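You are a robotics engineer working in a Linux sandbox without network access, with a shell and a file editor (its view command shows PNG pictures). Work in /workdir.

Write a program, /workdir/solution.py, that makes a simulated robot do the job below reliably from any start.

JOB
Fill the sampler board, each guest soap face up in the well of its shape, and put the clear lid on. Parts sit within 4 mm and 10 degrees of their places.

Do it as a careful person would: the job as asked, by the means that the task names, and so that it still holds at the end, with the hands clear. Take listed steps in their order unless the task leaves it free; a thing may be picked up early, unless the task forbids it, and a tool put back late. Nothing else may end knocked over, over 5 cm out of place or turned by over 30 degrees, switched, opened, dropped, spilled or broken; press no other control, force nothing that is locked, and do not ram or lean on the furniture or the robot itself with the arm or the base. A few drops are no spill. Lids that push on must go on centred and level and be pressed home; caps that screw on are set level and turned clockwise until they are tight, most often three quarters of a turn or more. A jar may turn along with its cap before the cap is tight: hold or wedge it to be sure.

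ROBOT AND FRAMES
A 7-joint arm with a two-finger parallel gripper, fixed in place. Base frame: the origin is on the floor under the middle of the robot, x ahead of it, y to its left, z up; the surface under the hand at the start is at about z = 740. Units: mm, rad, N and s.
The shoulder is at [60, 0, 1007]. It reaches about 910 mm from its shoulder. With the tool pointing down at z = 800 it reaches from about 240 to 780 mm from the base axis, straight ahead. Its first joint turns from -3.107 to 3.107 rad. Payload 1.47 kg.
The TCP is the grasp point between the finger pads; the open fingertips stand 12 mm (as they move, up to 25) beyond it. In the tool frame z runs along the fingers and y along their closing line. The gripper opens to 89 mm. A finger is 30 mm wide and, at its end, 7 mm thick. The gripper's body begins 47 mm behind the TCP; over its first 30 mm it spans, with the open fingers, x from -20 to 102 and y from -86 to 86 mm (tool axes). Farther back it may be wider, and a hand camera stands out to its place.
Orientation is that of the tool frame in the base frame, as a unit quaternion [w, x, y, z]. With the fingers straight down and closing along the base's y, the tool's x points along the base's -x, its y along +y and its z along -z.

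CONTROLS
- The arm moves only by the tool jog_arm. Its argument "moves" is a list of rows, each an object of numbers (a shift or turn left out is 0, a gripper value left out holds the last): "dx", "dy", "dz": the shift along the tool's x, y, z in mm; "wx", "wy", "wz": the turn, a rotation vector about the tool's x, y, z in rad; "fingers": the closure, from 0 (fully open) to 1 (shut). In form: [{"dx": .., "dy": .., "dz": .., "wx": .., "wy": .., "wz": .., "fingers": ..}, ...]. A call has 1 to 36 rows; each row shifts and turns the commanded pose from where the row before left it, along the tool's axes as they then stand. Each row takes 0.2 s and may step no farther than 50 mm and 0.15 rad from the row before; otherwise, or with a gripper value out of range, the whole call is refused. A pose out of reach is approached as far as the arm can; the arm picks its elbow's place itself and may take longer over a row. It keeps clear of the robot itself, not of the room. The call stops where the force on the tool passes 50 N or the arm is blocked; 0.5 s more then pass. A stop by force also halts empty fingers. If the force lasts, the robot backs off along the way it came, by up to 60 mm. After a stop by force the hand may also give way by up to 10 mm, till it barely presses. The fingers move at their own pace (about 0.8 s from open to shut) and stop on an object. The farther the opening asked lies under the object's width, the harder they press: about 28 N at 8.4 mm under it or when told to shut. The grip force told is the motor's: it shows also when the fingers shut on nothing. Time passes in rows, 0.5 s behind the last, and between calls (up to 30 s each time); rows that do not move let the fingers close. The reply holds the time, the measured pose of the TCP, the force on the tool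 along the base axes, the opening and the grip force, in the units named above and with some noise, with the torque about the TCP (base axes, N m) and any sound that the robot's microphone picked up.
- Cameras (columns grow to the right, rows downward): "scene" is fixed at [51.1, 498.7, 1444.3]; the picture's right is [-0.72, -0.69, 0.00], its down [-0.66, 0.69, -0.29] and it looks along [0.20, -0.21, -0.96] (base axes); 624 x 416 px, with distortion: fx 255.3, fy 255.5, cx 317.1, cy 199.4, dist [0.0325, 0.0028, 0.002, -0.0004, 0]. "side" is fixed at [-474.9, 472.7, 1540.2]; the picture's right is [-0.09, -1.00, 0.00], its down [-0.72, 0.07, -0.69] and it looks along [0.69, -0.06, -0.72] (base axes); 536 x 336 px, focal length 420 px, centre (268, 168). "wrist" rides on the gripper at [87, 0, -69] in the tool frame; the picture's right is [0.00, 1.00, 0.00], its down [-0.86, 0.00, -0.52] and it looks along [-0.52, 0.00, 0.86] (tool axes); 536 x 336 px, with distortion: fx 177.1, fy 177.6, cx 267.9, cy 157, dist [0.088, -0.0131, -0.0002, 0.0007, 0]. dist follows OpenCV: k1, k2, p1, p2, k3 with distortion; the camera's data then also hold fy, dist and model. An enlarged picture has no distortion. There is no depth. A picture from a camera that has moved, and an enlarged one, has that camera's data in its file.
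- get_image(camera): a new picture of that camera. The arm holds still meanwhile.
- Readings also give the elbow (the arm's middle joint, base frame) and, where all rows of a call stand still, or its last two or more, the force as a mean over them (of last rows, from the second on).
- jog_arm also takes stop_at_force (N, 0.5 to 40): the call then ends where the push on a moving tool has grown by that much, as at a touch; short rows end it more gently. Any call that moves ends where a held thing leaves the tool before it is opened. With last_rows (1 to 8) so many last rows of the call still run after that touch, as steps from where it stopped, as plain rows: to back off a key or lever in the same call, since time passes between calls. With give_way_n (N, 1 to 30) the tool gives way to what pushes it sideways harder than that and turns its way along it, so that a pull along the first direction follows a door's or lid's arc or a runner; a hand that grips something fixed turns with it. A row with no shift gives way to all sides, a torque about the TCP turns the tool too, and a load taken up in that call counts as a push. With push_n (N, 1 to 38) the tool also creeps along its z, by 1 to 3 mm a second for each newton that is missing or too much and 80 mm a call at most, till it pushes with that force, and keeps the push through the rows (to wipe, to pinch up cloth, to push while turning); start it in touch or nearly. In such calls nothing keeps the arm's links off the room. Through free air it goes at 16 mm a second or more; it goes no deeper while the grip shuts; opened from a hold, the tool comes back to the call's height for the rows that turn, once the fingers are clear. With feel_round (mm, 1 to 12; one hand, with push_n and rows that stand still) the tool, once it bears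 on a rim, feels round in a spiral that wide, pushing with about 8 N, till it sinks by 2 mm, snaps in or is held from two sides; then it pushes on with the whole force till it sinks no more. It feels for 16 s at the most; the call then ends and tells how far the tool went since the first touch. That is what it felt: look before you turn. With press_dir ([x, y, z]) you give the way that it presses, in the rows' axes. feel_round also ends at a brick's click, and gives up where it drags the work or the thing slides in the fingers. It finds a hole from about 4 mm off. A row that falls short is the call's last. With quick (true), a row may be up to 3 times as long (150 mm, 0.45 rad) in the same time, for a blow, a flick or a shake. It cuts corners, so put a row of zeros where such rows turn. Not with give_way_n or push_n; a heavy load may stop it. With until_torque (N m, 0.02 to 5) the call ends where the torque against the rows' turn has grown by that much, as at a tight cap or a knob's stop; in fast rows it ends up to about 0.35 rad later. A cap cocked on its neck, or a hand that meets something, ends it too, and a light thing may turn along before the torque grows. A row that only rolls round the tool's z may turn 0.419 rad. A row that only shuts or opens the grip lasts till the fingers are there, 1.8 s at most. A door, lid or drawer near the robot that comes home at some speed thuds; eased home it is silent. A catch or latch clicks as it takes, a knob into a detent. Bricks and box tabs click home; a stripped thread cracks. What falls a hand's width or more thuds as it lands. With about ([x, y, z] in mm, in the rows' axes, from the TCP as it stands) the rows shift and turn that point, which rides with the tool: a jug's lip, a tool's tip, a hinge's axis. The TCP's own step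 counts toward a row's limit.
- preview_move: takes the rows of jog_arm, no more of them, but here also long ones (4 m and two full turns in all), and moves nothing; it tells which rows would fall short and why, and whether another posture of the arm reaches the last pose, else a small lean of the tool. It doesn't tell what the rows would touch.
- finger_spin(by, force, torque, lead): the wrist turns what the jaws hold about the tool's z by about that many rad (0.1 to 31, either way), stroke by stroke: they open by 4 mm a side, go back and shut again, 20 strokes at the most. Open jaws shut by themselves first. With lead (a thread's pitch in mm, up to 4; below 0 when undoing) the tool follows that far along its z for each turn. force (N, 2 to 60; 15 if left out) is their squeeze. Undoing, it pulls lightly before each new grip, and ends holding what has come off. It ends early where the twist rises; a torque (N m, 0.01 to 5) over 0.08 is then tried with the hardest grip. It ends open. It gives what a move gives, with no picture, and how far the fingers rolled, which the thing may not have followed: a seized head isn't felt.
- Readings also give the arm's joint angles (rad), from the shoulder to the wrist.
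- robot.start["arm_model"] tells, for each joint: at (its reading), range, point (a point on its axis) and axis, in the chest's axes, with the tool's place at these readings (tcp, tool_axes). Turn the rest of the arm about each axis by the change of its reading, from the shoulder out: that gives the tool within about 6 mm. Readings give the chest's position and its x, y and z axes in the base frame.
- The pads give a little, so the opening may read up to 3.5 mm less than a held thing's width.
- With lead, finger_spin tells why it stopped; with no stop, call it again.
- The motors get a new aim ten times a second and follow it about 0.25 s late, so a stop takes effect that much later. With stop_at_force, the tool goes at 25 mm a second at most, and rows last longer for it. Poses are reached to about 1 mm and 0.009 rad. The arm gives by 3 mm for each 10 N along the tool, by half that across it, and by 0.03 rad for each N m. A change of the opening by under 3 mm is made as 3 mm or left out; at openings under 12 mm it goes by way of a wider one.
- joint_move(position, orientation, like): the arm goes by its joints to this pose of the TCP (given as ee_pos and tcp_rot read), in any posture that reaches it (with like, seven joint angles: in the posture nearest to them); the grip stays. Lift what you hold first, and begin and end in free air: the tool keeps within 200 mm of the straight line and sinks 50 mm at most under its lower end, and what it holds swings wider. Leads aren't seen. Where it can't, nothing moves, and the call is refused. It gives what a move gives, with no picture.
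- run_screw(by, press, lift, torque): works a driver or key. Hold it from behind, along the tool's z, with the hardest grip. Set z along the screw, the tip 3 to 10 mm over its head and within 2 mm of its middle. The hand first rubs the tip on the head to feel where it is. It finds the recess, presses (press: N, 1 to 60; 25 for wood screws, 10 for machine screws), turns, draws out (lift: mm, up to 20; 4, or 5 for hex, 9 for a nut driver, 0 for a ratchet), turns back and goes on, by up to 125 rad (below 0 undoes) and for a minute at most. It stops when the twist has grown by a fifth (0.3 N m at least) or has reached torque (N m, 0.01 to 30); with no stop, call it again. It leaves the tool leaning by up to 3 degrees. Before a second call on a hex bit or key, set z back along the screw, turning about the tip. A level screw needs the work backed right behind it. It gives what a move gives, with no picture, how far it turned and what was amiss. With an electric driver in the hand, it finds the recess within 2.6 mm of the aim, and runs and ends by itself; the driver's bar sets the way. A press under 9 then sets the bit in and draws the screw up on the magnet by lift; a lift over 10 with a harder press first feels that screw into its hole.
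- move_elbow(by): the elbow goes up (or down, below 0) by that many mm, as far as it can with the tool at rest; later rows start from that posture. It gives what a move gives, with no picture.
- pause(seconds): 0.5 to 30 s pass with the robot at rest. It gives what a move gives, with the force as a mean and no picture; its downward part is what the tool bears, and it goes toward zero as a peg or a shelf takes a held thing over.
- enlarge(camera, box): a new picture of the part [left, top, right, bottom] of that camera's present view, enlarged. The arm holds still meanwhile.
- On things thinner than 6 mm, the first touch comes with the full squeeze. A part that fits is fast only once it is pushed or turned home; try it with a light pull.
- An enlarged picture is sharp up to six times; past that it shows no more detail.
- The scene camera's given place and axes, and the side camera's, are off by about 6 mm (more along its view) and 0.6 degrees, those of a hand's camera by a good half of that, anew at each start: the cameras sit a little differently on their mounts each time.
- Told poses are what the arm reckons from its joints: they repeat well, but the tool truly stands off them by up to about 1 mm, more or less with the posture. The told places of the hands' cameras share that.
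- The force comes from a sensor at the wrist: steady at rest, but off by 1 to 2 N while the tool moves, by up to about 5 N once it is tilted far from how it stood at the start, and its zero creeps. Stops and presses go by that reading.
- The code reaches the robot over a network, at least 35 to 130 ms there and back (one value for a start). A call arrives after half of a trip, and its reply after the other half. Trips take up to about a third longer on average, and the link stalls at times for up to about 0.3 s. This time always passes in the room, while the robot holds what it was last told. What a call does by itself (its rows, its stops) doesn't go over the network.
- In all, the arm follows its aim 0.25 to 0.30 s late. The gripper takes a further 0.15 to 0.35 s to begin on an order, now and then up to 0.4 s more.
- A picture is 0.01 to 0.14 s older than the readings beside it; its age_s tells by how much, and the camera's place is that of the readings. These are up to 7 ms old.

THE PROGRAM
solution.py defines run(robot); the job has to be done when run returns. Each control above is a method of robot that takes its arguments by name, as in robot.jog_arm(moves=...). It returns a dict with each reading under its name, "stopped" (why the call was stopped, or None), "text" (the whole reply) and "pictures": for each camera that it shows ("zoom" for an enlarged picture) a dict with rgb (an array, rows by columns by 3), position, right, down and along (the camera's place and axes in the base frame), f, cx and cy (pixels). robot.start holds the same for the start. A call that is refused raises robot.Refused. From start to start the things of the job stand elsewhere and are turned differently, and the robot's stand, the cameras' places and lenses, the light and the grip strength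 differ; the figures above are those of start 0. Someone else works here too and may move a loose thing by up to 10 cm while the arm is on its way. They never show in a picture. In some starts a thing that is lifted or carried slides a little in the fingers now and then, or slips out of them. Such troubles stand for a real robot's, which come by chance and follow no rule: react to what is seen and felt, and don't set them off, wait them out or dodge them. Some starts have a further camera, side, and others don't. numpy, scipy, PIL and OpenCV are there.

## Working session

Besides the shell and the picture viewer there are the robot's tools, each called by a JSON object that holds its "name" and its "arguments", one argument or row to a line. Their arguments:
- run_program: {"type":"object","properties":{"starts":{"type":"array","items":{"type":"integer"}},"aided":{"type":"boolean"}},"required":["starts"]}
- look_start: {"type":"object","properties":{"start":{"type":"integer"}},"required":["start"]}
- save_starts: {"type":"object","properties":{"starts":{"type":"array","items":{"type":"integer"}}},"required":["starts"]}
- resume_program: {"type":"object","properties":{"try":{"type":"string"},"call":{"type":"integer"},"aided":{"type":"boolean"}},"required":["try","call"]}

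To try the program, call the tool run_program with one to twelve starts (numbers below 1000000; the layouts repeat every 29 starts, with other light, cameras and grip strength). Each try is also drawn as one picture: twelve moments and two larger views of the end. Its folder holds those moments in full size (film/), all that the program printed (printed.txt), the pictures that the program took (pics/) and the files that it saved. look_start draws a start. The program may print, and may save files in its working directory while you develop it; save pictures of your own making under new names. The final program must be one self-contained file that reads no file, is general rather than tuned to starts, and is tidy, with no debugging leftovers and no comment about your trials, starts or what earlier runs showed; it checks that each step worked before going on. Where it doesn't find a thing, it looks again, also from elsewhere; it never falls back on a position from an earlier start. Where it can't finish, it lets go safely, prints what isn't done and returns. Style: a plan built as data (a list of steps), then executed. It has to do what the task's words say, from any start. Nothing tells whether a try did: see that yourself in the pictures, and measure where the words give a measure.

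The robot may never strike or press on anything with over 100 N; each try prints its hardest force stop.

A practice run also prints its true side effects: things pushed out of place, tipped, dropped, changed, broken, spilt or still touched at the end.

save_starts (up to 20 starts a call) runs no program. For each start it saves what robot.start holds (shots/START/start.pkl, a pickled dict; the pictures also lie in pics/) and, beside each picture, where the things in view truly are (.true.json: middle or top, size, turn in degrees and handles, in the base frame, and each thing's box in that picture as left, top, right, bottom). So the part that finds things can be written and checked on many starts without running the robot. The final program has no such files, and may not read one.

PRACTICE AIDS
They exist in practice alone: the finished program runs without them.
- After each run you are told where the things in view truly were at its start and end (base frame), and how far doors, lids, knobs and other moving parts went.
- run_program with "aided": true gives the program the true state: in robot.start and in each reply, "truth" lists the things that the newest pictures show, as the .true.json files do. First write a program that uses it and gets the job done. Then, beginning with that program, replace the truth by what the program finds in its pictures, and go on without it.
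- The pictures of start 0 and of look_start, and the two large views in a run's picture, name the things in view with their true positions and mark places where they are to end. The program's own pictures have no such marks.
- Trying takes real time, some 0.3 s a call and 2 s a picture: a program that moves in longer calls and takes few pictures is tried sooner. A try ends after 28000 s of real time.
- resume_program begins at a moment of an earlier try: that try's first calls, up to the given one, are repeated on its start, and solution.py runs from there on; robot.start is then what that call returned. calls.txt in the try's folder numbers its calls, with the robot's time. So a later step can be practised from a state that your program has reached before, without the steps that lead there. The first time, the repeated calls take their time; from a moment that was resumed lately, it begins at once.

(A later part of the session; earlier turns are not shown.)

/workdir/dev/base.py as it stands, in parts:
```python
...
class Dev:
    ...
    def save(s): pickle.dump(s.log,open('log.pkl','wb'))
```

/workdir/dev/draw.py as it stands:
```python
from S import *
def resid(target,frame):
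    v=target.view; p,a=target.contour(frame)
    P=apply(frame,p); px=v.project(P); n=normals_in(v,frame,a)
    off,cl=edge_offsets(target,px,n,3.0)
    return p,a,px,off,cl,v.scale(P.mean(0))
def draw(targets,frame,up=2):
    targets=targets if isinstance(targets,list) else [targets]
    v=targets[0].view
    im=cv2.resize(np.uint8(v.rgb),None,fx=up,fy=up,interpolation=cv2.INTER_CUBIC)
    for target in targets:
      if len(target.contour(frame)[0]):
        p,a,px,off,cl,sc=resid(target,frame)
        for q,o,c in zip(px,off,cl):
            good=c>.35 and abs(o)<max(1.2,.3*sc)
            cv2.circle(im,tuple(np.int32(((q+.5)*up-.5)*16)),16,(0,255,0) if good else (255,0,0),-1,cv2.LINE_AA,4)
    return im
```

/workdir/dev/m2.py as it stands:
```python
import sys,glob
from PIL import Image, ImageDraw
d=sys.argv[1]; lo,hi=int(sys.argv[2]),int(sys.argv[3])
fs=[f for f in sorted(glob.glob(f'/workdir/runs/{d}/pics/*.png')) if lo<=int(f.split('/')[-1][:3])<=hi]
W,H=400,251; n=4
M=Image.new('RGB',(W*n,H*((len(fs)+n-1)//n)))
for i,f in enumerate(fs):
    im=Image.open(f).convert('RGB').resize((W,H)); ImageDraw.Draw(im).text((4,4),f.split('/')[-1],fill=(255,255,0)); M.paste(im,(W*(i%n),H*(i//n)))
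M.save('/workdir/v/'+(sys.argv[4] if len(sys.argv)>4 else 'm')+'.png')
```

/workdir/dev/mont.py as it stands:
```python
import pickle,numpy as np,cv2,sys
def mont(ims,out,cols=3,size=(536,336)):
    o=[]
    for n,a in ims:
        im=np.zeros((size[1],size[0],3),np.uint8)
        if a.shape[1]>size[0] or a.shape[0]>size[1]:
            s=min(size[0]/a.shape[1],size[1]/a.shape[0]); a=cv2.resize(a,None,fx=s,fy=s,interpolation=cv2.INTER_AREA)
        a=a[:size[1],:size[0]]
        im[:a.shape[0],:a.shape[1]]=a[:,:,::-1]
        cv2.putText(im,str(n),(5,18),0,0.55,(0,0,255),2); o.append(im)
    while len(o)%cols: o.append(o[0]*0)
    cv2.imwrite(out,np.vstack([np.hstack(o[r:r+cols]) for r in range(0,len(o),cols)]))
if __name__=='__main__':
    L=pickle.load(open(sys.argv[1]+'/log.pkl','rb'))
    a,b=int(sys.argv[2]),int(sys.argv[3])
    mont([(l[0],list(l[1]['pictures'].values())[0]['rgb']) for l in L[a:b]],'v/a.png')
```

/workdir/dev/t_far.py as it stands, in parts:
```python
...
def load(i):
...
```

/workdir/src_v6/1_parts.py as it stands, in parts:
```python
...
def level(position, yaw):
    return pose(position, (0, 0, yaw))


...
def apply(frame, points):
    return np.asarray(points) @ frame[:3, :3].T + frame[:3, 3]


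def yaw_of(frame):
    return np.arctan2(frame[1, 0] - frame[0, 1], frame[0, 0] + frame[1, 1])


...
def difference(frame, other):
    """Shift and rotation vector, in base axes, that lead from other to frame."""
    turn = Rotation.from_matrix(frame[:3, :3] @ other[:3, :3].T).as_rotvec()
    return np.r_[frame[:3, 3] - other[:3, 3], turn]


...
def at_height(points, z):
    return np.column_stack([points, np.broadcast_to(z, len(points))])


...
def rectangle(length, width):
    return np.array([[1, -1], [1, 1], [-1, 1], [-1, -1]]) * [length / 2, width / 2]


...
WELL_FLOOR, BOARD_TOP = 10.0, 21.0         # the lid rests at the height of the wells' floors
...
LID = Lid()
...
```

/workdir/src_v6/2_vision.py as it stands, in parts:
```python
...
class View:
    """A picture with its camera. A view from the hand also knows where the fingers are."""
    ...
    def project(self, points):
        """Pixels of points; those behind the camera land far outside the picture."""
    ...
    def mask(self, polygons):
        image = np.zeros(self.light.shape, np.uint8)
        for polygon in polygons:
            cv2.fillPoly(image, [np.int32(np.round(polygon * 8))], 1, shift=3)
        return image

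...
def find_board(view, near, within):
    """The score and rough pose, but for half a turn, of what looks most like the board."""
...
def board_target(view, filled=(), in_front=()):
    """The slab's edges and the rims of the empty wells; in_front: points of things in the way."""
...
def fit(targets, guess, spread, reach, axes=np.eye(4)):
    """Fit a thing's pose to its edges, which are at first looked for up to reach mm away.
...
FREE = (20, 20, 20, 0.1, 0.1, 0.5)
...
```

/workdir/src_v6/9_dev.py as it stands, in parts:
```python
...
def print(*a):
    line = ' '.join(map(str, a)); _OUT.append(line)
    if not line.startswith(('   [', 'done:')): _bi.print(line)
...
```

{"name": "run_program", "arguments": {
  "starts": [7001,7002,7003,7004,7005,7006,7007,7008,7009,7010,7011,7012]
}}

```text
start 7001: the program ran to its end; ended at 454 s after 291 calls; force stops 0; side effects: none; picture: runs/027_start7001/film.png
truly, at the start (base frame, mm): sampler board middle [488.0, 50.0, 750.0], turned -90.0 degrees; heart guest soap middle [638.0, 458.0, 752.0], turned -5.0 degrees; star guest soap middle [674.0, -11.0, 752.0], turned -117.0 degrees; hexagon guest soap middle [565.0, 327.0, 752.0], turned -107.0 degrees; oval guest soap middle [465.0, 261.0, 752.0], turned -74.0 degrees; moon guest soap middle [375.0, -114.0, 752.0], turned 33.0 degrees; clover guest soap middle [341.0, 145.0, 752.0], turned 87.0 degrees; drop guest soap middle [672.0, -127.0, 752.0], turned 18.0 degrees; square guest soap middle [605.0, 189.0, 752.0], turned -125.0 degrees; triangle guest soap middle [524.0, 392.0, 752.0], turned 152.0 degrees; diamond guest soap middle [325.0, 372.0, 752.0], turned -177.0 degrees; clear sampler lid middle [463.0, -356.0, 771.0],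 turned -111.0 degrees
truly, at the end (base frame, mm): sampler board middle [488.0, 50.0, 750.0], turned -90.0 degrees; heart guest soap middle [517.0, 165.0, 762.0], turned -90.0 degrees; star guest soap middle [520.0, 107.0, 762.0], turned -90.0 degrees; hexagon guest soap middle [518.0, 50.0, 762.0], turned -150.0 degrees; oval guest soap middle [519.0, -7.0, 762.0], turned -90.0 degrees; moon guest soap middle [518.0, -63.0, 762.0], turned -90.0 degrees; clover guest soap middle [458.0, 164.0, 762.0], turned 0.0 degrees; drop guest soap middle [459.0, 107.0, 762.0], turned -90.0 degrees; square guest soap middle [458.0, 50.0, 762.0], turned -180.0 degrees; triangle guest soap middle [456.0, -11.0, 762.0], turned 150.0 degrees; diamond guest soap middle [459.0, -64.0, 762.0], turned 89.0 degrees; clear sampler lid middle [488.0, 51.0, 780.0], turned -90.0 degrees
done: look over the table
done: measure the board
done: seat the moon soap
done: seat the star soap
done: seat the triangle soap
done: seat the heart soap
done: seat the hexagon soap
seat the clover soap: the clover is not where it was
seat the clover soap: the clover slipped out of the fingers
seat the clover soap: the clover slipped out of the fingers
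done: seat the diamond soap
done: seat the square soap
done: seat the drop soap
done: seat the oval soap
seat the clover soap: the clover slipped out of the fingers
done: seat the clover soap
done: check the wells
done: put the lid on
done: check the lid

start 7002: the program ran to its end; ended at 323 s after 216 calls; force stops 0; side effects: none; picture: runs/027_start7002/film.png
truly, at the start (base frame, mm): sampler board middle [491.0, 19.0, 750.0], turned 4.0 degrees; heart guest soap middle [480.0, 319.0, 752.0], turned 99.0 degrees; star guest soap middle [347.0, -139.0, 752.0], turned -2.0 degrees; hexagon guest soap middle [268.0, -16.0, 752.0], turned 3.0 degrees; oval guest soap middle [454.0, 201.0, 752.0], turned -120.0 degrees; moon guest soap middle [651.0, -111.0, 752.0], turned 64.0 degrees; clover guest soap middle [602.0, 167.0, 752.0], turned -23.0 degrees; drop guest soap middle [252.0, -151.0, 752.0], turned 115.0 degrees; square guest soap middle [402.0, 279.0, 752.0], turned -26.0 degrees; triangle guest soap middle [254.0, 307.0, 752.0], turned -111.0 degrees; diamond guest soap middle [368.0, 453.0, 752.0], turned 8.0 degrees; clear sampler lid middle [413.0, -356.0, 771.0], turned -175.0 degrees
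truly, at the end (base frame, mm): sampler board middle [491.0, 19.0, 750.0], turned 4.0 degrees; heart guest soap middle [375.0, 41.0, 762.0], turned 4.0 degrees; star guest soap middle [433.0, 47.0, 762.0], turned 4.0 degrees; hexagon guest soap middle [490.0, 49.0, 762.0], turned 64.0 degrees; oval guest soap middle [546.0, 54.0, 762.0], turned 3.0 degrees; moon guest soap middle [602.0, 57.0, 762.0], turned 4.0 degrees; clover guest soap middle [380.0, -19.0, 762.0], turned -87.0 degrees; drop guest soap middle [437.0, -13.0, 762.0], turned 4.0 degrees; square guest soap middle [493.0, -11.0, 762.0], turned -86.0 degrees; triangle guest soap middle [555.0, -9.0, 762.0], turned -116.0 degrees; diamond guest soap middle [607.0, -4.0, 762.0], turned 4.0 degrees; clear sampler lid middle [492.0, 19.0, 780.0], turned -176.0 degrees
done: look over the table
done: measure the board
done: seat the moon soap
done: seat the star soap
done: seat the triangle soap
done: seat the heart soap
done: seat the hexagon soap
done: seat the clover soap
done: seat the diamond soap
done: seat the square soap
done: seat the drop soap
done: seat the oval soap
done: check the wells
done: put the lid on
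done: check the lid

start 7003: the program ran to its end; ended at 316 s after 214 calls; force stops 0; side effects: none; picture: runs/027_start7003/film.png
truly, at the start (base frame, mm): sampler board middle [546.0, 107.0, 750.0], turned -9.0 degrees; heart guest soap middle [481.0, 380.0, 752.0], turned 163.0 degrees; star guest soap middle [437.0, -38.0, 752.0], turned 2.0 degrees; hexagon guest soap middle [281.0, 382.0, 752.0], turned 20.0 degrees; oval guest soap middle [341.0, 469.0, 752.0], turned -36.0 degrees; moon guest soap middle [279.0, 75.0, 752.0], turned -49.0 degrees; clover guest soap middle [296.0, 159.0, 752.0], turned 83.0 degrees; drop guest soap middle [556.0, -69.0, 752.0], turned -13.0 degrees; square guest soap middle [410.0, 334.0, 752.0], turned 11.0 degrees; triangle guest soap middle [546.0, 450.0, 752.0], turned 148.0 degrees; diamond guest soap middle [415.0, 250.0, 752.0], turned -152.0 degrees; clear sampler lid middle [478.0, -327.0, 771.0], turned 118.0 degrees
truly, at the end (base frame, mm): sampler board middle [546.0, 107.0, 750.0], turned -9.0 degrees; heart guest soap middle [438.0, 153.0, 762.0], turned -9.0 degrees; star guest soap middle [495.0, 146.0, 762.0], turned -9.0 degrees; hexagon guest soap middle [551.0, 136.0, 762.0], turned -9.0 degrees; oval guest soap middle [608.0, 128.0, 762.0], turned -9.0 degrees; moon guest soap middle [663.0, 119.0, 762.0], turned -9.0 degrees; clover guest soap middle [429.0, 95.0, 762.0], turned 81.0 degrees; drop guest soap middle [486.0, 86.0, 762.0], turned -9.0 degrees; square guest soap middle [542.0, 77.0, 762.0], turned -9.0 degrees; triangle guest soap middle [594.0, 66.0, 762.0], turned 111.0 degrees; diamond guest soap middle [655.0, 59.0, 762.0], turned 172.0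 degrees; clear sampler lid middle [547.0, 106.0, 780.0], turned 171.0 degrees
done: look over the table
done: measure the board
done: seat the moon soap
done: seat the star soap
done: seat the triangle soap
done: seat the heart soap
done: seat the hexagon soap
done: seat the clover soap
done: seat the diamond soap
done: seat the square soap
done: seat the drop soap
done: seat the oval soap
done: check the wells
done: put the lid on
done: check the lid

start 7004: the program ran to its end; ended at 375 s after 245 calls; force stops 0; side effects: none; picture: runs/027_start7004/film.png
truly, at the start (base frame, mm): sampler board middle [412.0, 43.0, 750.0], turned -89.0 degrees; heart guest soap middle [526.0, 281.0, 752.0], turned 46.0 degrees; star guest soap middle [540.0, 16.0, 752.0], turned 147.0 degrees; hexagon guest soap middle [608.0, -4.0, 752.0], turned 74.0 degrees; oval guest soap middle [579.0, 192.0, 752.0], turned 149.0 degrees; moon guest soap middle [256.0, -122.0, 752.0], turned 57.0 degrees; clover guest soap middle [440.0, 361.0, 752.0], turned 58.0 degrees; drop guest soap middle [509.0, -177.0, 752.0], turned 171.0 degrees; square guest soap middle [473.0, 476.0, 752.0], turned -62.0 degrees; triangle guest soap middle [327.0, 351.0, 752.0], turned 172.0 degrees; diamond guest soap middle [674.0, 263.0, 752.0], turned 131.0 degrees; clear sampler lid middle [439.0, -386.0, 771.0], turned 6.0 degrees
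truly, at the end (base frame, mm): sampler board middle [412.0, 43.0, 750.0], turned -89.0 degrees; heart guest soap middle [441.0, 158.0, 762.0], turned -89.0 degrees; star guest soap middle [442.0, 99.0, 762.0], turned 128.0 degrees; hexagon guest soap middle [443.0, 43.0, 762.0], turned 90.0 degrees; oval guest soap middle [444.0, -13.0, 762.0], turned 91.0 degrees; moon guest soap middle [444.0, -69.0, 762.0], turned -89.0 degrees; clover guest soap middle [381.0, 157.0, 762.0], turned 90.0 degrees; drop guest soap middle [382.0, 99.0, 762.0], turned -90.0 degrees; square guest soap middle [383.0, 43.0, 762.0], turned -89.0 degrees; triangle guest soap middle [382.0, -19.0, 762.0], turned 151.0 degrees; diamond guest soap middle [384.0, -71.0, 762.0], turned 91.0 degrees; clear sampler lid middle [413.0, 43.0, 780.0], turned 91.0 degrees
done: look over the table
done: measure the board
done: seat the moon soap
done: seat the star soap
done: seat the triangle soap
done: seat the heart soap
done: seat the hexagon soap
done: seat the clover soap
done: seat the diamond soap
seat the square soap: the square slipped out of the fingers
done: seat the square soap
seat the drop soap: the drop slipped out of the fingers
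done: seat the drop soap
done: seat the oval soap
done: check the wells
done: put the lid on
done: check the lid

start 7005: the program ran to its end; ended at 331 s after 217 calls; force stops 0; side effects: none; picture: runs/027_start7005/film.png
truly, at the start (base frame, mm): sampler board middle [628.0, -7.0, 750.0], turned 18.0 degrees; heart guest soap middle [755.0, 241.0, 752.0], turned -74.0 degrees; star guest soap middle [372.0, 17.0, 752.0], turned 130.0 degrees; hexagon guest soap middle [318.0, 255.0, 752.0], turned -15.0 degrees; oval guest soap middle [457.0, 208.0, 752.0], turned 148.0 degrees; moon guest soap middle [505.0, -172.0, 752.0], turned -42.0 degrees; clover guest soap middle [377.0, 113.0, 752.0], turned -104.0 degrees; drop guest soap middle [372.0, -162.0, 752.0], turned 135.0 degrees; square guest soap middle [475.0, 523.0, 752.0], turned 60.0 degrees; triangle guest soap middle [383.0, 283.0, 752.0], turned -159.0 degrees; diamond guest soap middle [504.0, 360.0, 752.0], turned -35.0 degrees; clear sampler lid middle [530.0, -336.0, 771.0], turned 8.0 degrees
truly, at the end (base frame, mm): sampler board middle [628.0, -7.0, 750.0], turned 18.0 degrees; heart guest soap middle [511.0, -14.0, 762.0], turned 19.0 degrees; star guest soap middle [564.0, 3.0, 762.0], turned 90.0 degrees; hexagon guest soap middle [619.0, 22.0, 762.0], turned -41.0 degrees; oval guest soap middle [673.0, 40.0, 762.0], turned 19.0 degrees; moon guest soap middle [726.0, 57.0, 762.0], turned 18.0 degrees; clover guest soap middle [530.0, -71.0, 762.0], turned -162.0 degrees; drop guest soap middle [583.0, -51.0, 762.0], turned 18.0 degrees; square guest soap middle [637.0, -36.0, 762.0], turned 18.0 degrees; triangle guest soap middle [689.0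, -22.0, 762.0], turned 139.0 degrees; diamond guest soap middle [747.0, 0.0, 762.0], turned -161.0 degrees; clear sampler lid middle [629.0, -7.0, 780.0], turned 18.0 degrees
done: look over the table
done: measure the board
seat the moon soap: the moon is not where it was
done: seat the moon soap
done: seat the star soap
done: seat the triangle soap
done: seat the heart soap
done: seat the hexagon soap
done: seat the clover soap
done: seat the diamond soap
done: seat the square soap
done: seat the drop soap
done: seat the oval soap
done: check the wells
done: put the lid on
done: check the lid

start 7006: the program ran to its end; ended at 336 s after 229 calls; force stops 0; side effects: none; picture: runs/027_start7006/film.png
truly, at the start (base frame, mm): sampler board middle [530.0, 157.0, 750.0], turned -89.0 degrees; heart guest soap middle [391.0, 450.0, 752.0], turned -32.0 degrees; star guest soap middle [700.0, 45.0, 752.0], turned -19.0 degrees; hexagon guest soap middle [388.0, 253.0, 752.0], turned 76.0 degrees; oval guest soap middle [646.0, 289.0, 752.0], turned 29.0 degrees; moon guest soap middle [376.0, 74.0, 752.0], turned -167.0 degrees; clover guest soap middle [407.0, 530.0, 752.0], turned -48.0 degrees; drop guest soap middle [396.0, -10.0, 752.0], turned 54.0 degrees; square guest soap middle [511.0, 391.0, 752.0], turned -130.0 degrees; triangle guest soap middle [602.0, 623.0, 752.0], turned -16.0 degrees; diamond guest soap middle [655.0, 169.0, 752.0], turned -54.0 degrees; clear sampler lid middle [634.0, -213.0, 771.0], turned -164.0 degrees
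truly, at the end (base frame, mm): sampler board middle [530.0, 157.0, 750.0], turned -89.0 degrees; heart guest soap middle [559.0, 271.0, 762.0], turned -90.0 degrees; star guest soap middle [560.0, 216.0, 762.0], turned -17.0 degrees; hexagon guest soap middle [561.0, 158.0, 762.0], turned 30.0 degrees; oval guest soap middle [562.0, 101.0, 762.0], turned 90.0 degrees; moon guest soap middle [562.0, 45.0, 762.0], turned -90.0 degrees; clover guest soap middle [500.0, 270.0, 762.0], turned -89.0 degrees; drop guest soap middle [500.0, 214.0, 762.0], turned -90.0 degrees; square guest soap middle [501.0, 157.0, 762.0], turned -180.0 degrees; triangle guest soap middle [499.0, 105.0, 762.0], turned 30.0 degrees; diamond guest soap middle [502.0, 43.0, 762.0], turned -90.0 degrees; clear sampler lid middle [531.0, 157.0, 780.0], turned -89.0 degrees
done: look over the table
done: measure the board
done: seat the moon soap
done: seat the star soap
done: seat the triangle soap
done: seat the heart soap
done: seat the hexagon soap
done: seat the clover soap
done: seat the diamond soap
done: seat the square soap
seat the drop soap: the drop slipped out of the fingers
done: seat the drop soap
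done: seat the oval soap
done: check the wells
done: put the lid on
done: check the lid

start 7007: the program ran to its end; ended at 373 s after 248 calls; force stops 0; side effects: none; picture: runs/027_start7007/film.png
truly, at the start (base frame, mm): sampler board middle [620.0, 132.0, 750.0], turned 38.0 degrees; heart guest soap middle [334.0, 306.0, 752.0], turned 107.0 degrees; star guest soap middle [558.0, -59.0, 752.0], turned -176.0 degrees; hexagon guest soap middle [407.0, 303.0, 752.0], turned -144.0 degrees; oval guest soap middle [516.0, 340.0, 752.0], turned 50.0 degrees; moon guest soap middle [393.0, 15.0, 752.0], turned 26.0 degrees; clover guest soap middle [344.0, 507.0, 752.0], turned -88.0 degrees; drop guest soap middle [357.0, 112.0, 752.0], turned 171.0 degrees; square guest soap middle [585.0, 576.0, 752.0], turned 78.0 degrees; triangle guest soap middle [596.0, 426.0, 752.0], turned -62.0 degrees; diamond guest soap middle [500.0, 594.0, 752.0], turned -132.0 degrees; clear sampler lid middle [405.0, -271.0, 771.0], turned -73.0 degrees
truly, at the end (base frame, mm): sampler board middle [620.0, 132.0, 750.0], turned 38.0 degrees; heart guest soap middle [511.0, 86.0, 762.0], turned 37.0 degrees; star guest soap middle [556.0, 120.0, 762.0], turned -178.0 degrees; hexagon guest soap middle [602.0, 156.0, 762.0], turned 158.0 degrees; oval guest soap middle [647.0, 191.0, 762.0], turned 38.0 degrees; moon guest soap middle [690.0, 225.0, 762.0], turned 38.0 degrees; clover guest soap middle [549.0, 38.0, 762.0], turned -142.0 degrees; drop guest soap middle [593.0, 74.0, 762.0], turned 37.0 degrees; square guest soap middle [638.0, 109.0, 762.0], turned -52.0 degrees; triangle guest soap middle [689.0, 144.0, 762.0], turned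 -82.0 degrees; diamond guest soap middle [728.0, 178.0, 762.0], turned -142.0 degrees; clear sampler lid middle [620.0, 131.0, 780.0], turned -142.0 degrees
done: look over the table
done: measure the board
done: seat the moon soap
done: seat the star soap
done: seat the triangle soap
seat the heart soap: the heart slipped out of the fingers
done: seat the heart soap
seat the hexagon soap: the hexagon slipped out of the fingers
done: seat the hexagon soap
done: seat the clover soap
done: seat the diamond soap
done: seat the square soap
done: seat the drop soap
done: seat the oval soap
done: check the wells
done: put the lid on
done: check the lid

start 7008: the program ran to its end; ended at 327 s after 221 calls; force stops 0; side effects: none; picture: runs/027_start7008/film.png
truly, at the start (base frame, mm): sampler board middle [245.0, 523.0, 750.0], turned -44.0 degrees; heart guest soap middle [158.0, 710.0, 752.0], turned -128.0 degrees; star guest soap middle [381.0, 618.0, 752.0], turned -95.0 degrees; hexagon guest soap middle [83.0, 480.0, 752.0], turned -135.0 degrees; oval guest soap middle [51.0, 797.0, 752.0], turned -126.0 degrees; moon guest soap middle [291.0, 203.0, 752.0], turned 45.0 degrees; clover guest soap middle [123.0, 334.0, 752.0], turned -150.0 degrees; drop guest soap middle [424.0, 344.0, 752.0], turned 4.0 degrees; square guest soap middle [290.0, 725.0, 752.0], turned -101.0 degrees; triangle guest soap middle [163.0, 399.0, 752.0], turned -22.0 degrees; diamond guest soap middle [229.0, 770.0, 752.0], turned -103.0 degrees; clear sampler lid middle [532.0, 235.0, 771.0], turned 42.0 degrees
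truly, at the end (base frame, mm): sampler board middle [245.0, 523.0, 750.0], turned -44.0 degrees; heart guest soap middle [184.0, 624.0, 762.0], turned -45.0 degrees; star guest soap middle [226.0, 584.0, 762.0], turned -116.0 degrees; hexagon guest soap middle [266.0, 545.0, 762.0], turned -164.0 degrees; oval guest soap middle [306.0, 504.0, 762.0], turned 130.0 degrees; moon guest soap middle [347.0, 466.0, 762.0], turned -44.0 degrees; clover guest soap middle [142.0, 581.0, 762.0], turned -135.0 degrees; drop guest soap middle [183.0, 542.0, 762.0], turned -44.0 degrees; square guest soap middle [223.0, 501.0, 762.0], turned -45.0 degrees; triangle guest soap middle [268.0, 466.0, 762.0], turned -44.0 degrees; diamond guest soap middle [305.0, 422.0, 762.0], turned -44.0 degrees; clear sampler lid middle [246.0, 523.0, 780.0], turned 136.0 degrees
done: look over the table
done: measure the board
done: seat the moon soap
done: seat the star soap
done: seat the triangle soap
done: seat the heart soap
done: seat the hexagon soap
done: seat the clover soap
done: seat the diamond soap
seat the square soap: the square is not where it was
done: seat the square soap
done: seat the drop soap
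done: seat the oval soap
done: check the wells
done: put the lid on
done: check the lid

start 7009: the program ran to its end; ended at 550 s after 371 calls; force stops 0; side effects: none; picture: runs/027_start7009/film.png
truly, at the start (base frame, mm): sampler board middle [606.0, 60.0, 750.0], turned -179.0 degrees; heart guest soap middle [450.0, 226.0, 752.0], turned -71.0 degrees; star guest soap middle [551.0, -86.0, 752.0], turned -163.0 degrees; hexagon guest soap middle [409.0, 604.0, 752.0], turned -139.0 degrees; oval guest soap middle [777.0, 459.0, 752.0], turned -167.0 degrees; moon guest soap middle [369.0, -27.0, 752.0], turned -35.0 degrees; clover guest soap middle [407.0, 419.0, 752.0], turned -53.0 degrees; drop guest soap middle [359.0, 72.0, 752.0], turned -117.0 degrees; square guest soap middle [534.0, 284.0, 752.0], turned 93.0 degrees; triangle guest soap middle [529.0, 199.0, 752.0], turned 17.0 degrees; diamond guest soap middle [648.0, 227.0, 752.0], turned -8.0 degrees; clear sampler lid middle [554.0, -211.0, 771.0], turned -7.0 degrees
truly, at the end (base frame, mm): sampler board middle [606.0, 60.0, 750.0], turned -179.0 degrees; heart guest soap middle [721.0, 32.0, 762.0], turned -180.0 degrees; star guest soap middle [663.0, 29.0, 762.0], turned -179.0 degrees; hexagon guest soap middle [607.0, 30.0, 762.0], turned -179.0 degrees; oval guest soap middle [549.0, 30.0, 762.0], turned 0.0 degrees; moon guest soap middle [493.0, 29.0, 762.0], turned -179.0 degrees; clover guest soap middle [720.0, 91.0, 762.0], turned -89.0 degrees; drop guest soap middle [663.0, 90.0, 762.0], turned -180.0 degrees; square guest soap middle [606.0, 90.0, 762.0], turned 90.0 degrees; triangle guest soap middle [545.0, 92.0, 762.0], turned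 61.0 degrees; diamond guest soap middle [492.0, 89.0, 762.0], turned 1.0 degrees; clear sampler lid middle [605.0, 60.0, 780.0], turned -179.0 degrees
done: look over the table
measure the board: the board was not found
measure the board: the board was not found
done: measure the board
done: seat the moon soap
done: seat the star soap
done: seat the triangle soap
done: seat the heart soap
done: seat the hexagon soap
done: seat the clover soap
done: seat the diamond soap
done: seat the square soap
seat the drop soap: the drop slipped out of the fingers
seat the drop soap: the drop slipped out of the fingers
done: seat the drop soap
done: seat the oval soap
done: check the wells
done: put the lid on
done: check the lid

start 7010: the program ran to its end; ended at 320 s after 207 calls; force stops 0; side effects: none; picture: runs/027_start7010/film.png
truly, at the start (base frame, mm): sampler board middle [501.0, 471.0, 750.0], turned 135.0 degrees; heart guest soap middle [83.0, 490.0, 752.0], turned 37.0 degrees; star guest soap middle [418.0, 329.0, 752.0], turned 132.0 degrees; hexagon guest soap middle [312.0, 713.0, 752.0], turned 15.0 degrees; oval guest soap middle [59.0, 574.0, 752.0], turned -12.0 degrees; moon guest soap middle [317.0, 342.0, 752.0], turned 143.0 degrees; clover guest soap middle [17.0, 647.0, 752.0], turned -82.0 degrees; drop guest soap middle [360.0, 146.0, 752.0], turned 64.0 degrees; square guest soap middle [213.0, 721.0, 752.0], turned -114.0 degrees; triangle guest soap middle [313.0, 449.0, 752.0], turned 168.0 degrees; diamond guest soap middle [193.0, 332.0, 752.0], turned -129.0 degrees; clear sampler lid middle [625.0, 141.0, 771.0], turned -145.0 degrees
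truly, at the end (base frame, mm): sampler board middle [501.0, 471.0, 750.0], turned 135.0 degrees; heart guest soap middle [561.0, 371.0, 762.0], turned 135.0 degrees; star guest soap middle [520.0, 409.0, 762.0], turned 136.0 degrees; hexagon guest soap middle [481.0, 450.0, 762.0], turned 16.0 degrees; oval guest soap middle [440.0, 490.0, 762.0], turned -44.0 degrees; moon guest soap middle [400.0, 529.0, 762.0], turned 136.0 degrees; clover guest soap middle [604.0, 412.0, 762.0], turned -134.0 degrees; drop guest soap middle [563.0, 452.0, 762.0], turned 136.0 degrees; square guest soap middle [523.0, 493.0, 762.0], turned -135.0 degrees; triangle guest soap middle [479.0, 530.0, 762.0], turned 136.0 degrees; diamond guest soap middle [442.0, 573.0, 762.0], turned 135.0 degrees; clear sampler lid middle [501.0, 471.0, 780.0], turned -44.0 degrees
done: look over the table
done: measure the board
done: seat the moon soap
done: seat the star soap
done: seat the triangle soap
done: seat the heart soap
done: seat the hexagon soap
done: seat the clover soap
done: seat the diamond soap
done: seat the square soap
done: seat the drop soap
done: seat the oval soap
done: check the wells
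done: put the lid on
done: check the lid

start 7011: the program ran to its end; ended at 379 s after 231 calls; force stops 0; side effects: none; picture: runs/027_start7011/film.png
truly, at the start (base frame, mm): sampler board middle [438.0, 50.0, 750.0], turned -90.0 degrees; heart guest soap middle [272.0, 372.0, 752.0], turned -95.0 degrees; star guest soap middle [550.0, 62.0, 752.0], turned -138.0 degrees; hexagon guest soap middle [481.0, 327.0, 752.0], turned -172.0 degrees; oval guest soap middle [344.0, 396.0, 752.0], turned 10.0 degrees; moon guest soap middle [403.0, -162.0, 752.0], turned 48.0 degrees; clover guest soap middle [619.0, 222.0, 752.0], turned -118.0 degrees; drop guest soap middle [264.0, 54.0, 752.0], turned 132.0 degrees; square guest soap middle [540.0, 542.0, 752.0], turned -60.0 degrees; triangle guest soap middle [308.0, 210.0, 752.0], turned 34.0 degrees; diamond guest soap middle [562.0, 359.0, 752.0], turned 152.0 degrees; clear sampler lid middle [390.0, -401.0, 771.0], turned 178.0 degrees
truly, at the end (base frame, mm): sampler board middle [438.0, 50.0, 750.0], turned -90.0 degrees; heart guest soap middle [468.0, 164.0, 762.0], turned -90.0 degrees; star guest soap middle [469.0, 106.0, 762.0], turned -162.0 degrees; hexagon guest soap middle [469.0, 51.0, 762.0], turned 150.0 degrees; oval guest soap middle [468.0, -7.0, 762.0], turned -89.0 degrees; moon guest soap middle [468.0, -62.0, 762.0], turned -89.0 degrees; clover guest soap middle [408.0, 164.0, 762.0], turned -90.0 degrees; drop guest soap middle [409.0, 107.0, 762.0], turned -90.0 degrees; square guest soap middle [408.0, 50.0, 762.0], turned 0.0 degrees; triangle guest soap middle [406.0, -3.0, 762.0], turned 30.0 degrees; diamond guest soap middle [408.0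, -64.0, 762.0], turned 89.0 degrees; clear sampler lid middle [438.0, 50.0, 780.0], turned -90.0 degrees
done: look over the table
done: measure the board
done: seat the moon soap
done: seat the star soap
done: seat the triangle soap
done: seat the heart soap
done: seat the hexagon soap
done: seat the clover soap
done: seat the diamond soap
done: seat the square soap
done: seat the drop soap
done: seat the oval soap
done: check the wells
done: put the lid on
done: check the lid

start 7012: the program ran to its end; ended at 331 s after 212 calls; force stops 0; side effects: none; picture: runs/027_start7012/film.png
truly, at the start (base frame, mm): sampler board middle [509.0, 162.0, 750.0], turned -91.0 degrees; heart guest soap middle [340.0, 298.0, 752.0], turned 171.0 degrees; star guest soap middle [633.0, 167.0, 752.0], turned 157.0 degrees; hexagon guest soap middle [538.0, 510.0, 752.0], turned -114.0 degrees; oval guest soap middle [620.0, 478.0, 752.0], turned 127.0 degrees; moon guest soap middle [390.0, -203.0, 752.0], turned -73.0 degrees; clover guest soap middle [487.0, 361.0, 752.0], turned -82.0 degrees; drop guest soap middle [628.0, 234.0, 752.0], turned -10.0 degrees; square guest soap middle [467.0, 574.0, 752.0], turned -147.0 degrees; triangle guest soap middle [393.0, 397.0, 752.0], turned -92.0 degrees; diamond guest soap middle [740.0, 252.0, 752.0], turned -21.0 degrees; clear sampler lid middle [619.0, -212.0, 771.0], turned 118.0 degrees
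truly, at the end (base frame, mm): sampler board middle [509.0, 162.0, 750.0], turned -91.0 degrees; heart guest soap middle [542.0, 276.0, 762.0], turned -91.0 degrees; star guest soap middle [541.0, 218.0, 762.0], turned -163.0 degrees; hexagon guest soap middle [540.0, 161.0, 762.0], turned -152.0 degrees; oval guest soap middle [539.0, 104.0, 762.0], turned 88.0 degrees; moon guest soap middle [536.0, 49.0, 762.0], turned -91.0 degrees; clover guest soap middle [483.0, 278.0, 762.0], turned -91.0 degrees; drop guest soap middle [481.0, 220.0, 762.0], turned -91.0 degrees; square guest soap middle [480.0, 163.0, 762.0], turned 178.0 degrees; triangle guest soap middle [483.0, 106.0, 762.0], turned -92.0 degrees; diamond guest soap middle [477.0, 48.0, 762.0], turned -92.0 degrees; clear sampler lid middle [510.0, 162.0, 780.0], turned 88.0 degrees
done: look over the table
done: measure the board
done: seat the moon soap
done: seat the star soap
done: seat the triangle soap
done: seat the heart soap
done: seat the hexagon soap
done: seat the clover soap
done: seat the diamond soap
done: seat the square soap
done: seat the drop soap
done: seat the oval soap
done: check the wells
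done: put the lid on
done: check the lid
```

```bash
cd /workdir && ls runs/027_start7009/pics | grep png | head -110 | tr '\n' ' '; python3 dev/m2.py 027_start7009 0 24 m1; sed -n 1,12p runs/027_start7009/calls.txt
```

```text
000_scene.png 000_side.png 000_wrist.png 003_wrist.png 005_scene.png 006_wrist.png 007_side.png 009_wrist.png 012_scene.png 013_wrist.png 014_side.png 016_wrist.png 019_scene.png 020_wrist.png 021_side.png 023_wrist.png 026_scene.png 027_wrist.png 028_side.png 030_wrist.png 033_scene.png 034_wrist.png 035_side.png 038_wrist.png 040_scene.png 041_wrist.png 042_side.png 045_wrist.png 047_scene.png 048_wrist.png 049_side.png 052_wrist.png 054_scene.png 055_wrist.png 056_side.png 059_wrist.png 063_scene.png 064_wrist.png 065_side.png 067_wrist.png 070_scene.png 071_wrist.png 072_side.png 074_wrist.png 077_scene.png 078_wrist.png 079_side.png 081_wrist.png 084_scene.png 085_wrist.png 086_side.png 088_wrist.png 091_scene.png 092_wrist.png 093_side.png 095_wrist.png 098_scene.png 099_wrist.png 100_side.png 102_wrist.png 105_scene.png 106_wrist.png 107_side.png 109_wrist.png 112_scene.png 113_wrist.png 114_side.png 116_wrist.png 121_scene.png 122_wrist.png 123_side.png 125_wrist.png 130_zoom.png 132_zoom.png 134_zoom.png 137_zoom.png 139_zoom.png 141_wrist.png 142_zoom.png 145_zoom.png 148_zoom.png 150_zoom.png 152_wrist.png 154_zoom.png 160_zoom.png 164_wrist.png 165_zoom.png 167_zoom.png 171_zoom.png 173_zoom.png 174_wrist.png 176_zoom.png 182_zoom.png 184_wrist.png 185_zoom.png 187_zoom.png 191_zoom.png 193_zoom.png 194_wrist.png 196_zoom.png 201_zoom.png 203_wrist.png 204_zoom.png 206_zoom.png 210_zoom.png 212_zoom.png 213_wrist.png 215_zoom.png 220_zoom.png 222_wrist.png 1 8.1 s jog_arm
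2 8.1 s get_image
3 10.4 s jog_arm
4 10.5 s get_image
5 10.6 s get_image
6 10.7 s get_image
7 14.5 s jog_arm
8 14.6 s get_image
9 17.6 s jog_arm
10 17.7 s get_image
11 17.8 s get_image
12 17.8 s get_image
```

View /workdir/v/m1.png

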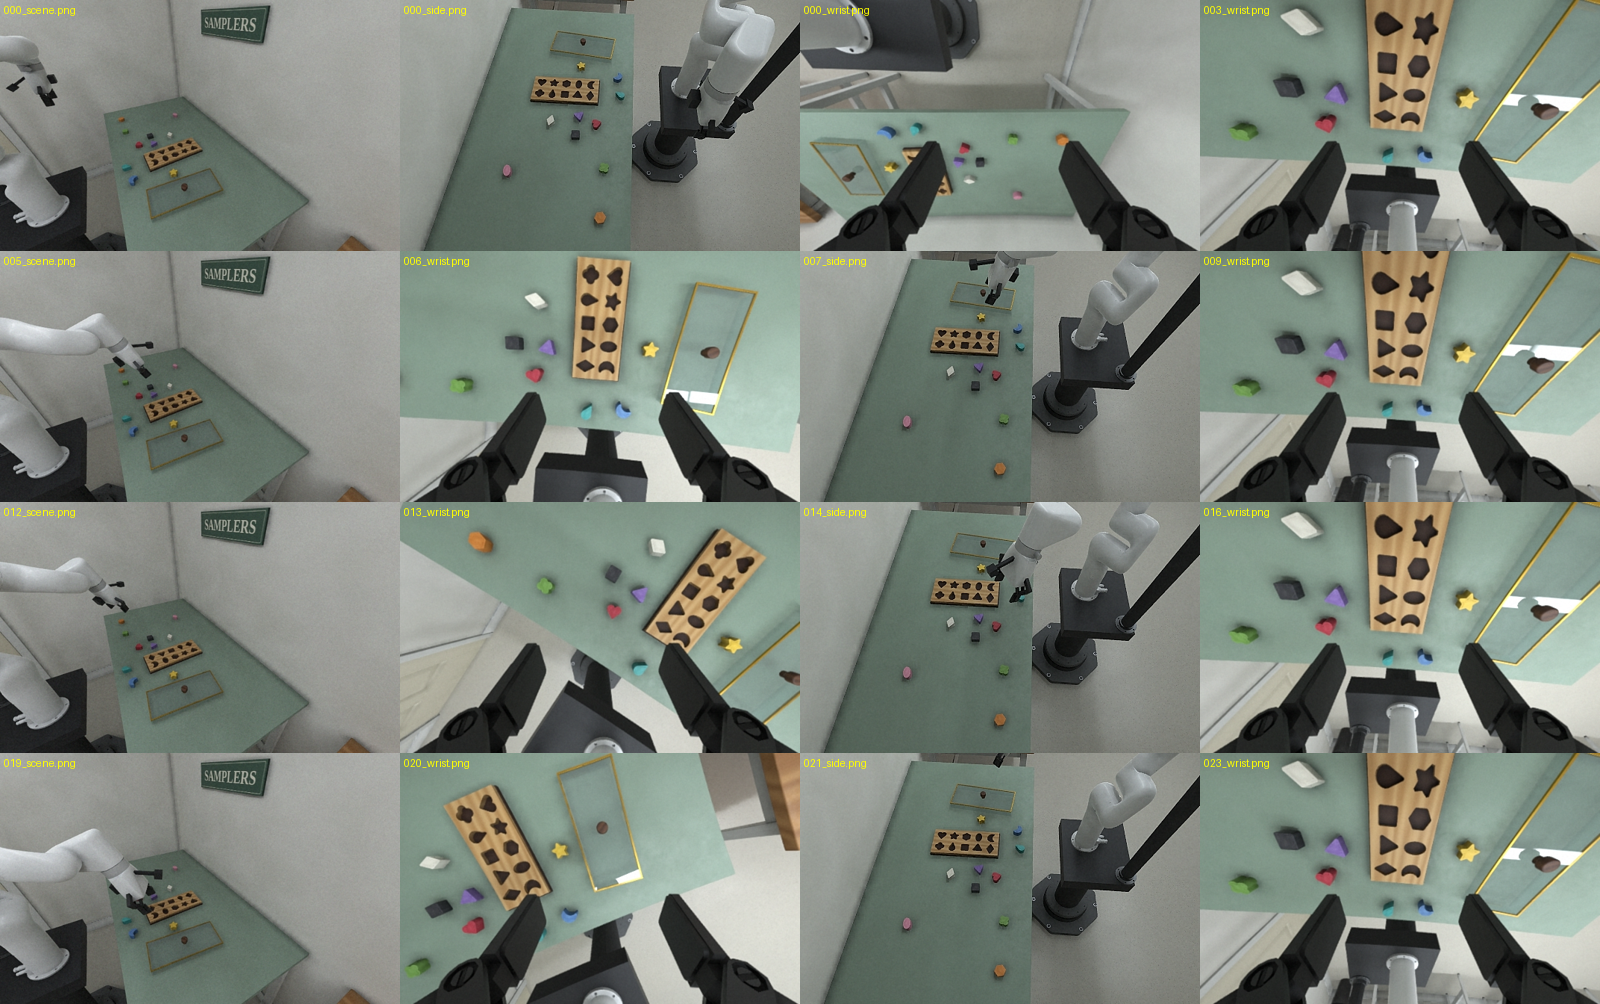

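```bash
cd /workdir/dev && cat S.py; cat ../runs/027_start7009/pics/003_wrist.json; cat > t_7009.py <<'E'
from draw import *
import json,glob
from PIL import Image
np.set_printoptions(precision=2,suppress=True)
D='/workdir/runs/027_start7009/pics/'
def pic(n):
    j=json.load(open(D+n+'.json')); j['rgb']=np.array(Image.open(D+n+'.png').convert('RGB')); return j
print(pic('003_wrist').keys())
E
python3 t_7009.py
```

```text
import glob,os,types,sys
_d=os.path.dirname(os.path.abspath(__file__))
_src=''.join(open(f).read() for f in sorted(glob.glob(_d+'/../src/[1-8]_*.py')))
open(_d+'/_sol.py','w').write(_src)
from _sol import *
np.set_printoptions(precision=3,suppress=True,linewidth=200)
{"position": [661.7, 70.7, 1033.8], "right": [0.1174, -0.9931, -0.0011], "down": [-0.8486, -0.101, 0.5193], "along": [-0.5158, -0.0601, -0.8546], "f": 177.1, "cx": 267.9, "cy": 157.0, "fy": 177.6, "dist": [0.088, -0.0131, -0.0002, 0.0007, 0], "model": "radial", "age_s": 0.027}dict_keys(['position', 'right', 'down', 'along', 'f', 'cx', 'cy', 'fy', 'dist', 'model', 'age_s', 'rgb'])
```

```bash
cd /workdir/dev && cat >> t_7009.py <<'E'
from mont import mont
tint=View(pic('000_wrist')).table_tint; print('tint',tint, View(pic('003_wrist')).table_tint, View(pic('006_wrist')).table_tint)
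true=level((606,60,740),np.radians(-179))
ims=[]
for n in ('003_wrist','009_wrist','016_wrist','116_wrist','125_wrist','006_wrist'):
    v=View(pic(n),tint,np.eye(4),88.8); t=board_target(v)
    sc,rough=find_board(v,true[:3,3],130)
    f0=fit([t],true,FREE,8)
    print(n,'from truth q %.2f n %d'%f0[1:],difference(f0.frame,true),'rough %.2f'%sc,rough[:3,3],np.degrees(yaw_of(rough)))
    for turn in LID.turns:
        f=fit([t],rough@turn,FREE,12); print('    q %.2f n %d'%f[1:],difference(f.frame,true))
    if len(ims)<2: ims+= [draw(t,f0.frame), cv2.resize(np.uint8(np.dstack([t.inside]*3)*255),None,fx=2,fy=2)]
    m=v.mask([v.project(apply(f0.frame,at_height(rectangle(280,8),BOARD_TOP)))])>0
    print('   wood tint',np.median(v.tint[m],0), np.percentile(v.tint[m],[10,90],axis=0).ravel())
Image.fromarray(np.vstack(ims)).save('/workdir/v/a.png')
E
python3 t_7009.py
```

```text
dict_keys(['position', 'right', 'down', 'along', 'f', 'cx', 'cy', 'fy', 'dist', 'model', 'age_s', 'rgb'])
tint [-0.15 -0.09] [-0.14 -0.08] [-0.14 -0.09]
003_wrist from truth q 1.00 n 733 [ 8.77 -0.74  7.94 -0.01  0.01  0.01] rough 0.74 [556.  58. 740.] 0.0
    q 0.35 n 902 [-47.13  -2.01   7.58   0.01  -0.01  -3.13]
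    q 0.38 n 903 [-48.07  -2.08   7.06   0.03  -0.02   0.01]
   wood tint [ 0.32 -0.22] [ 0.3  -0.27  0.36 -0.19]
009_wrist from truth q 1.00 n 758 [ 8.46 -0.94  7.91 -0.01  0.01  0.01] rough 0.75 [560.  58. 740.] 2.0
    q 0.35 n 937 [-46.73  -2.11   7.45   0.    -0.    -3.14]
    q 0.36 n 941 [-47.34  -2.23   6.84   0.    -0.02   0.01]
   wood tint [ 0.32 -0.23] [ 0.3  -0.28  0.36 -0.2 ]
016_wrist from truth q 1.00 n 734 [ 8.53 -0.77  8.09 -0.01  0.01  0.01] rough 0.74 [556.  58. 740.] 0.0
    q 0.36 n 903 [-47.46  -2.03   7.51   0.01  -0.    -3.13]
    q 0.38 n 904 [-48.26  -2.11   7.09   0.03  -0.02   0.01]
   wood tint [ 0.31 -0.22] [ 0.3  -0.27  0.35 -0.2 ]
116_wrist from truth q 1.00 n 734 [ 8.73 -0.88  8.08 -0.01  0.01  0.01] rough 0.74 [556.  58. 740.] 0.0
    q 0.35 n 903 [-47.21  -2.12   7.56   0.01  -0.    -3.13]
    q 0.38 n 905 [-48.04  -2.2    7.13   0.03  -0.02   0.01]
   wood tint [ 0.32 -0.22] [ 0.3  -0.27  0.35 -0.2 ]
125_wrist from truth q 1.00 n 759 [ 8.28 -0.73  8.17 -0.01  0.01  0.01] rough 0.74 [560.  58. 740.] 2.0
    q 0.35 n 939 [-46.91  -1.89   7.8    0.     0.    -3.14]
    q 0.36 n 942 [-47.5   -2.01   7.25  -0.    -0.02   0.01]
   wood tint [ 0.32 -0.23] [ 0.3  -0.28  0.36 -0.2 ]
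006_wrist from truth q 1.00 n 950 [ 4.38 -2.1  10.05 -0.01 -0.    0.  ] rough 0.85 [612.  58. 740.] 0.0
    q 0.62 n 950 [ 4.36 -2.07  9.96  0.01 -0.01 -3.14]
    q 1.00 n 950 [ 4.39 -2.1  10.05 -0.01 -0.    0.  ]
   wood tint [ 0.33 -0.25] [ 0.31 -0.29  0.36 -0.22]
```

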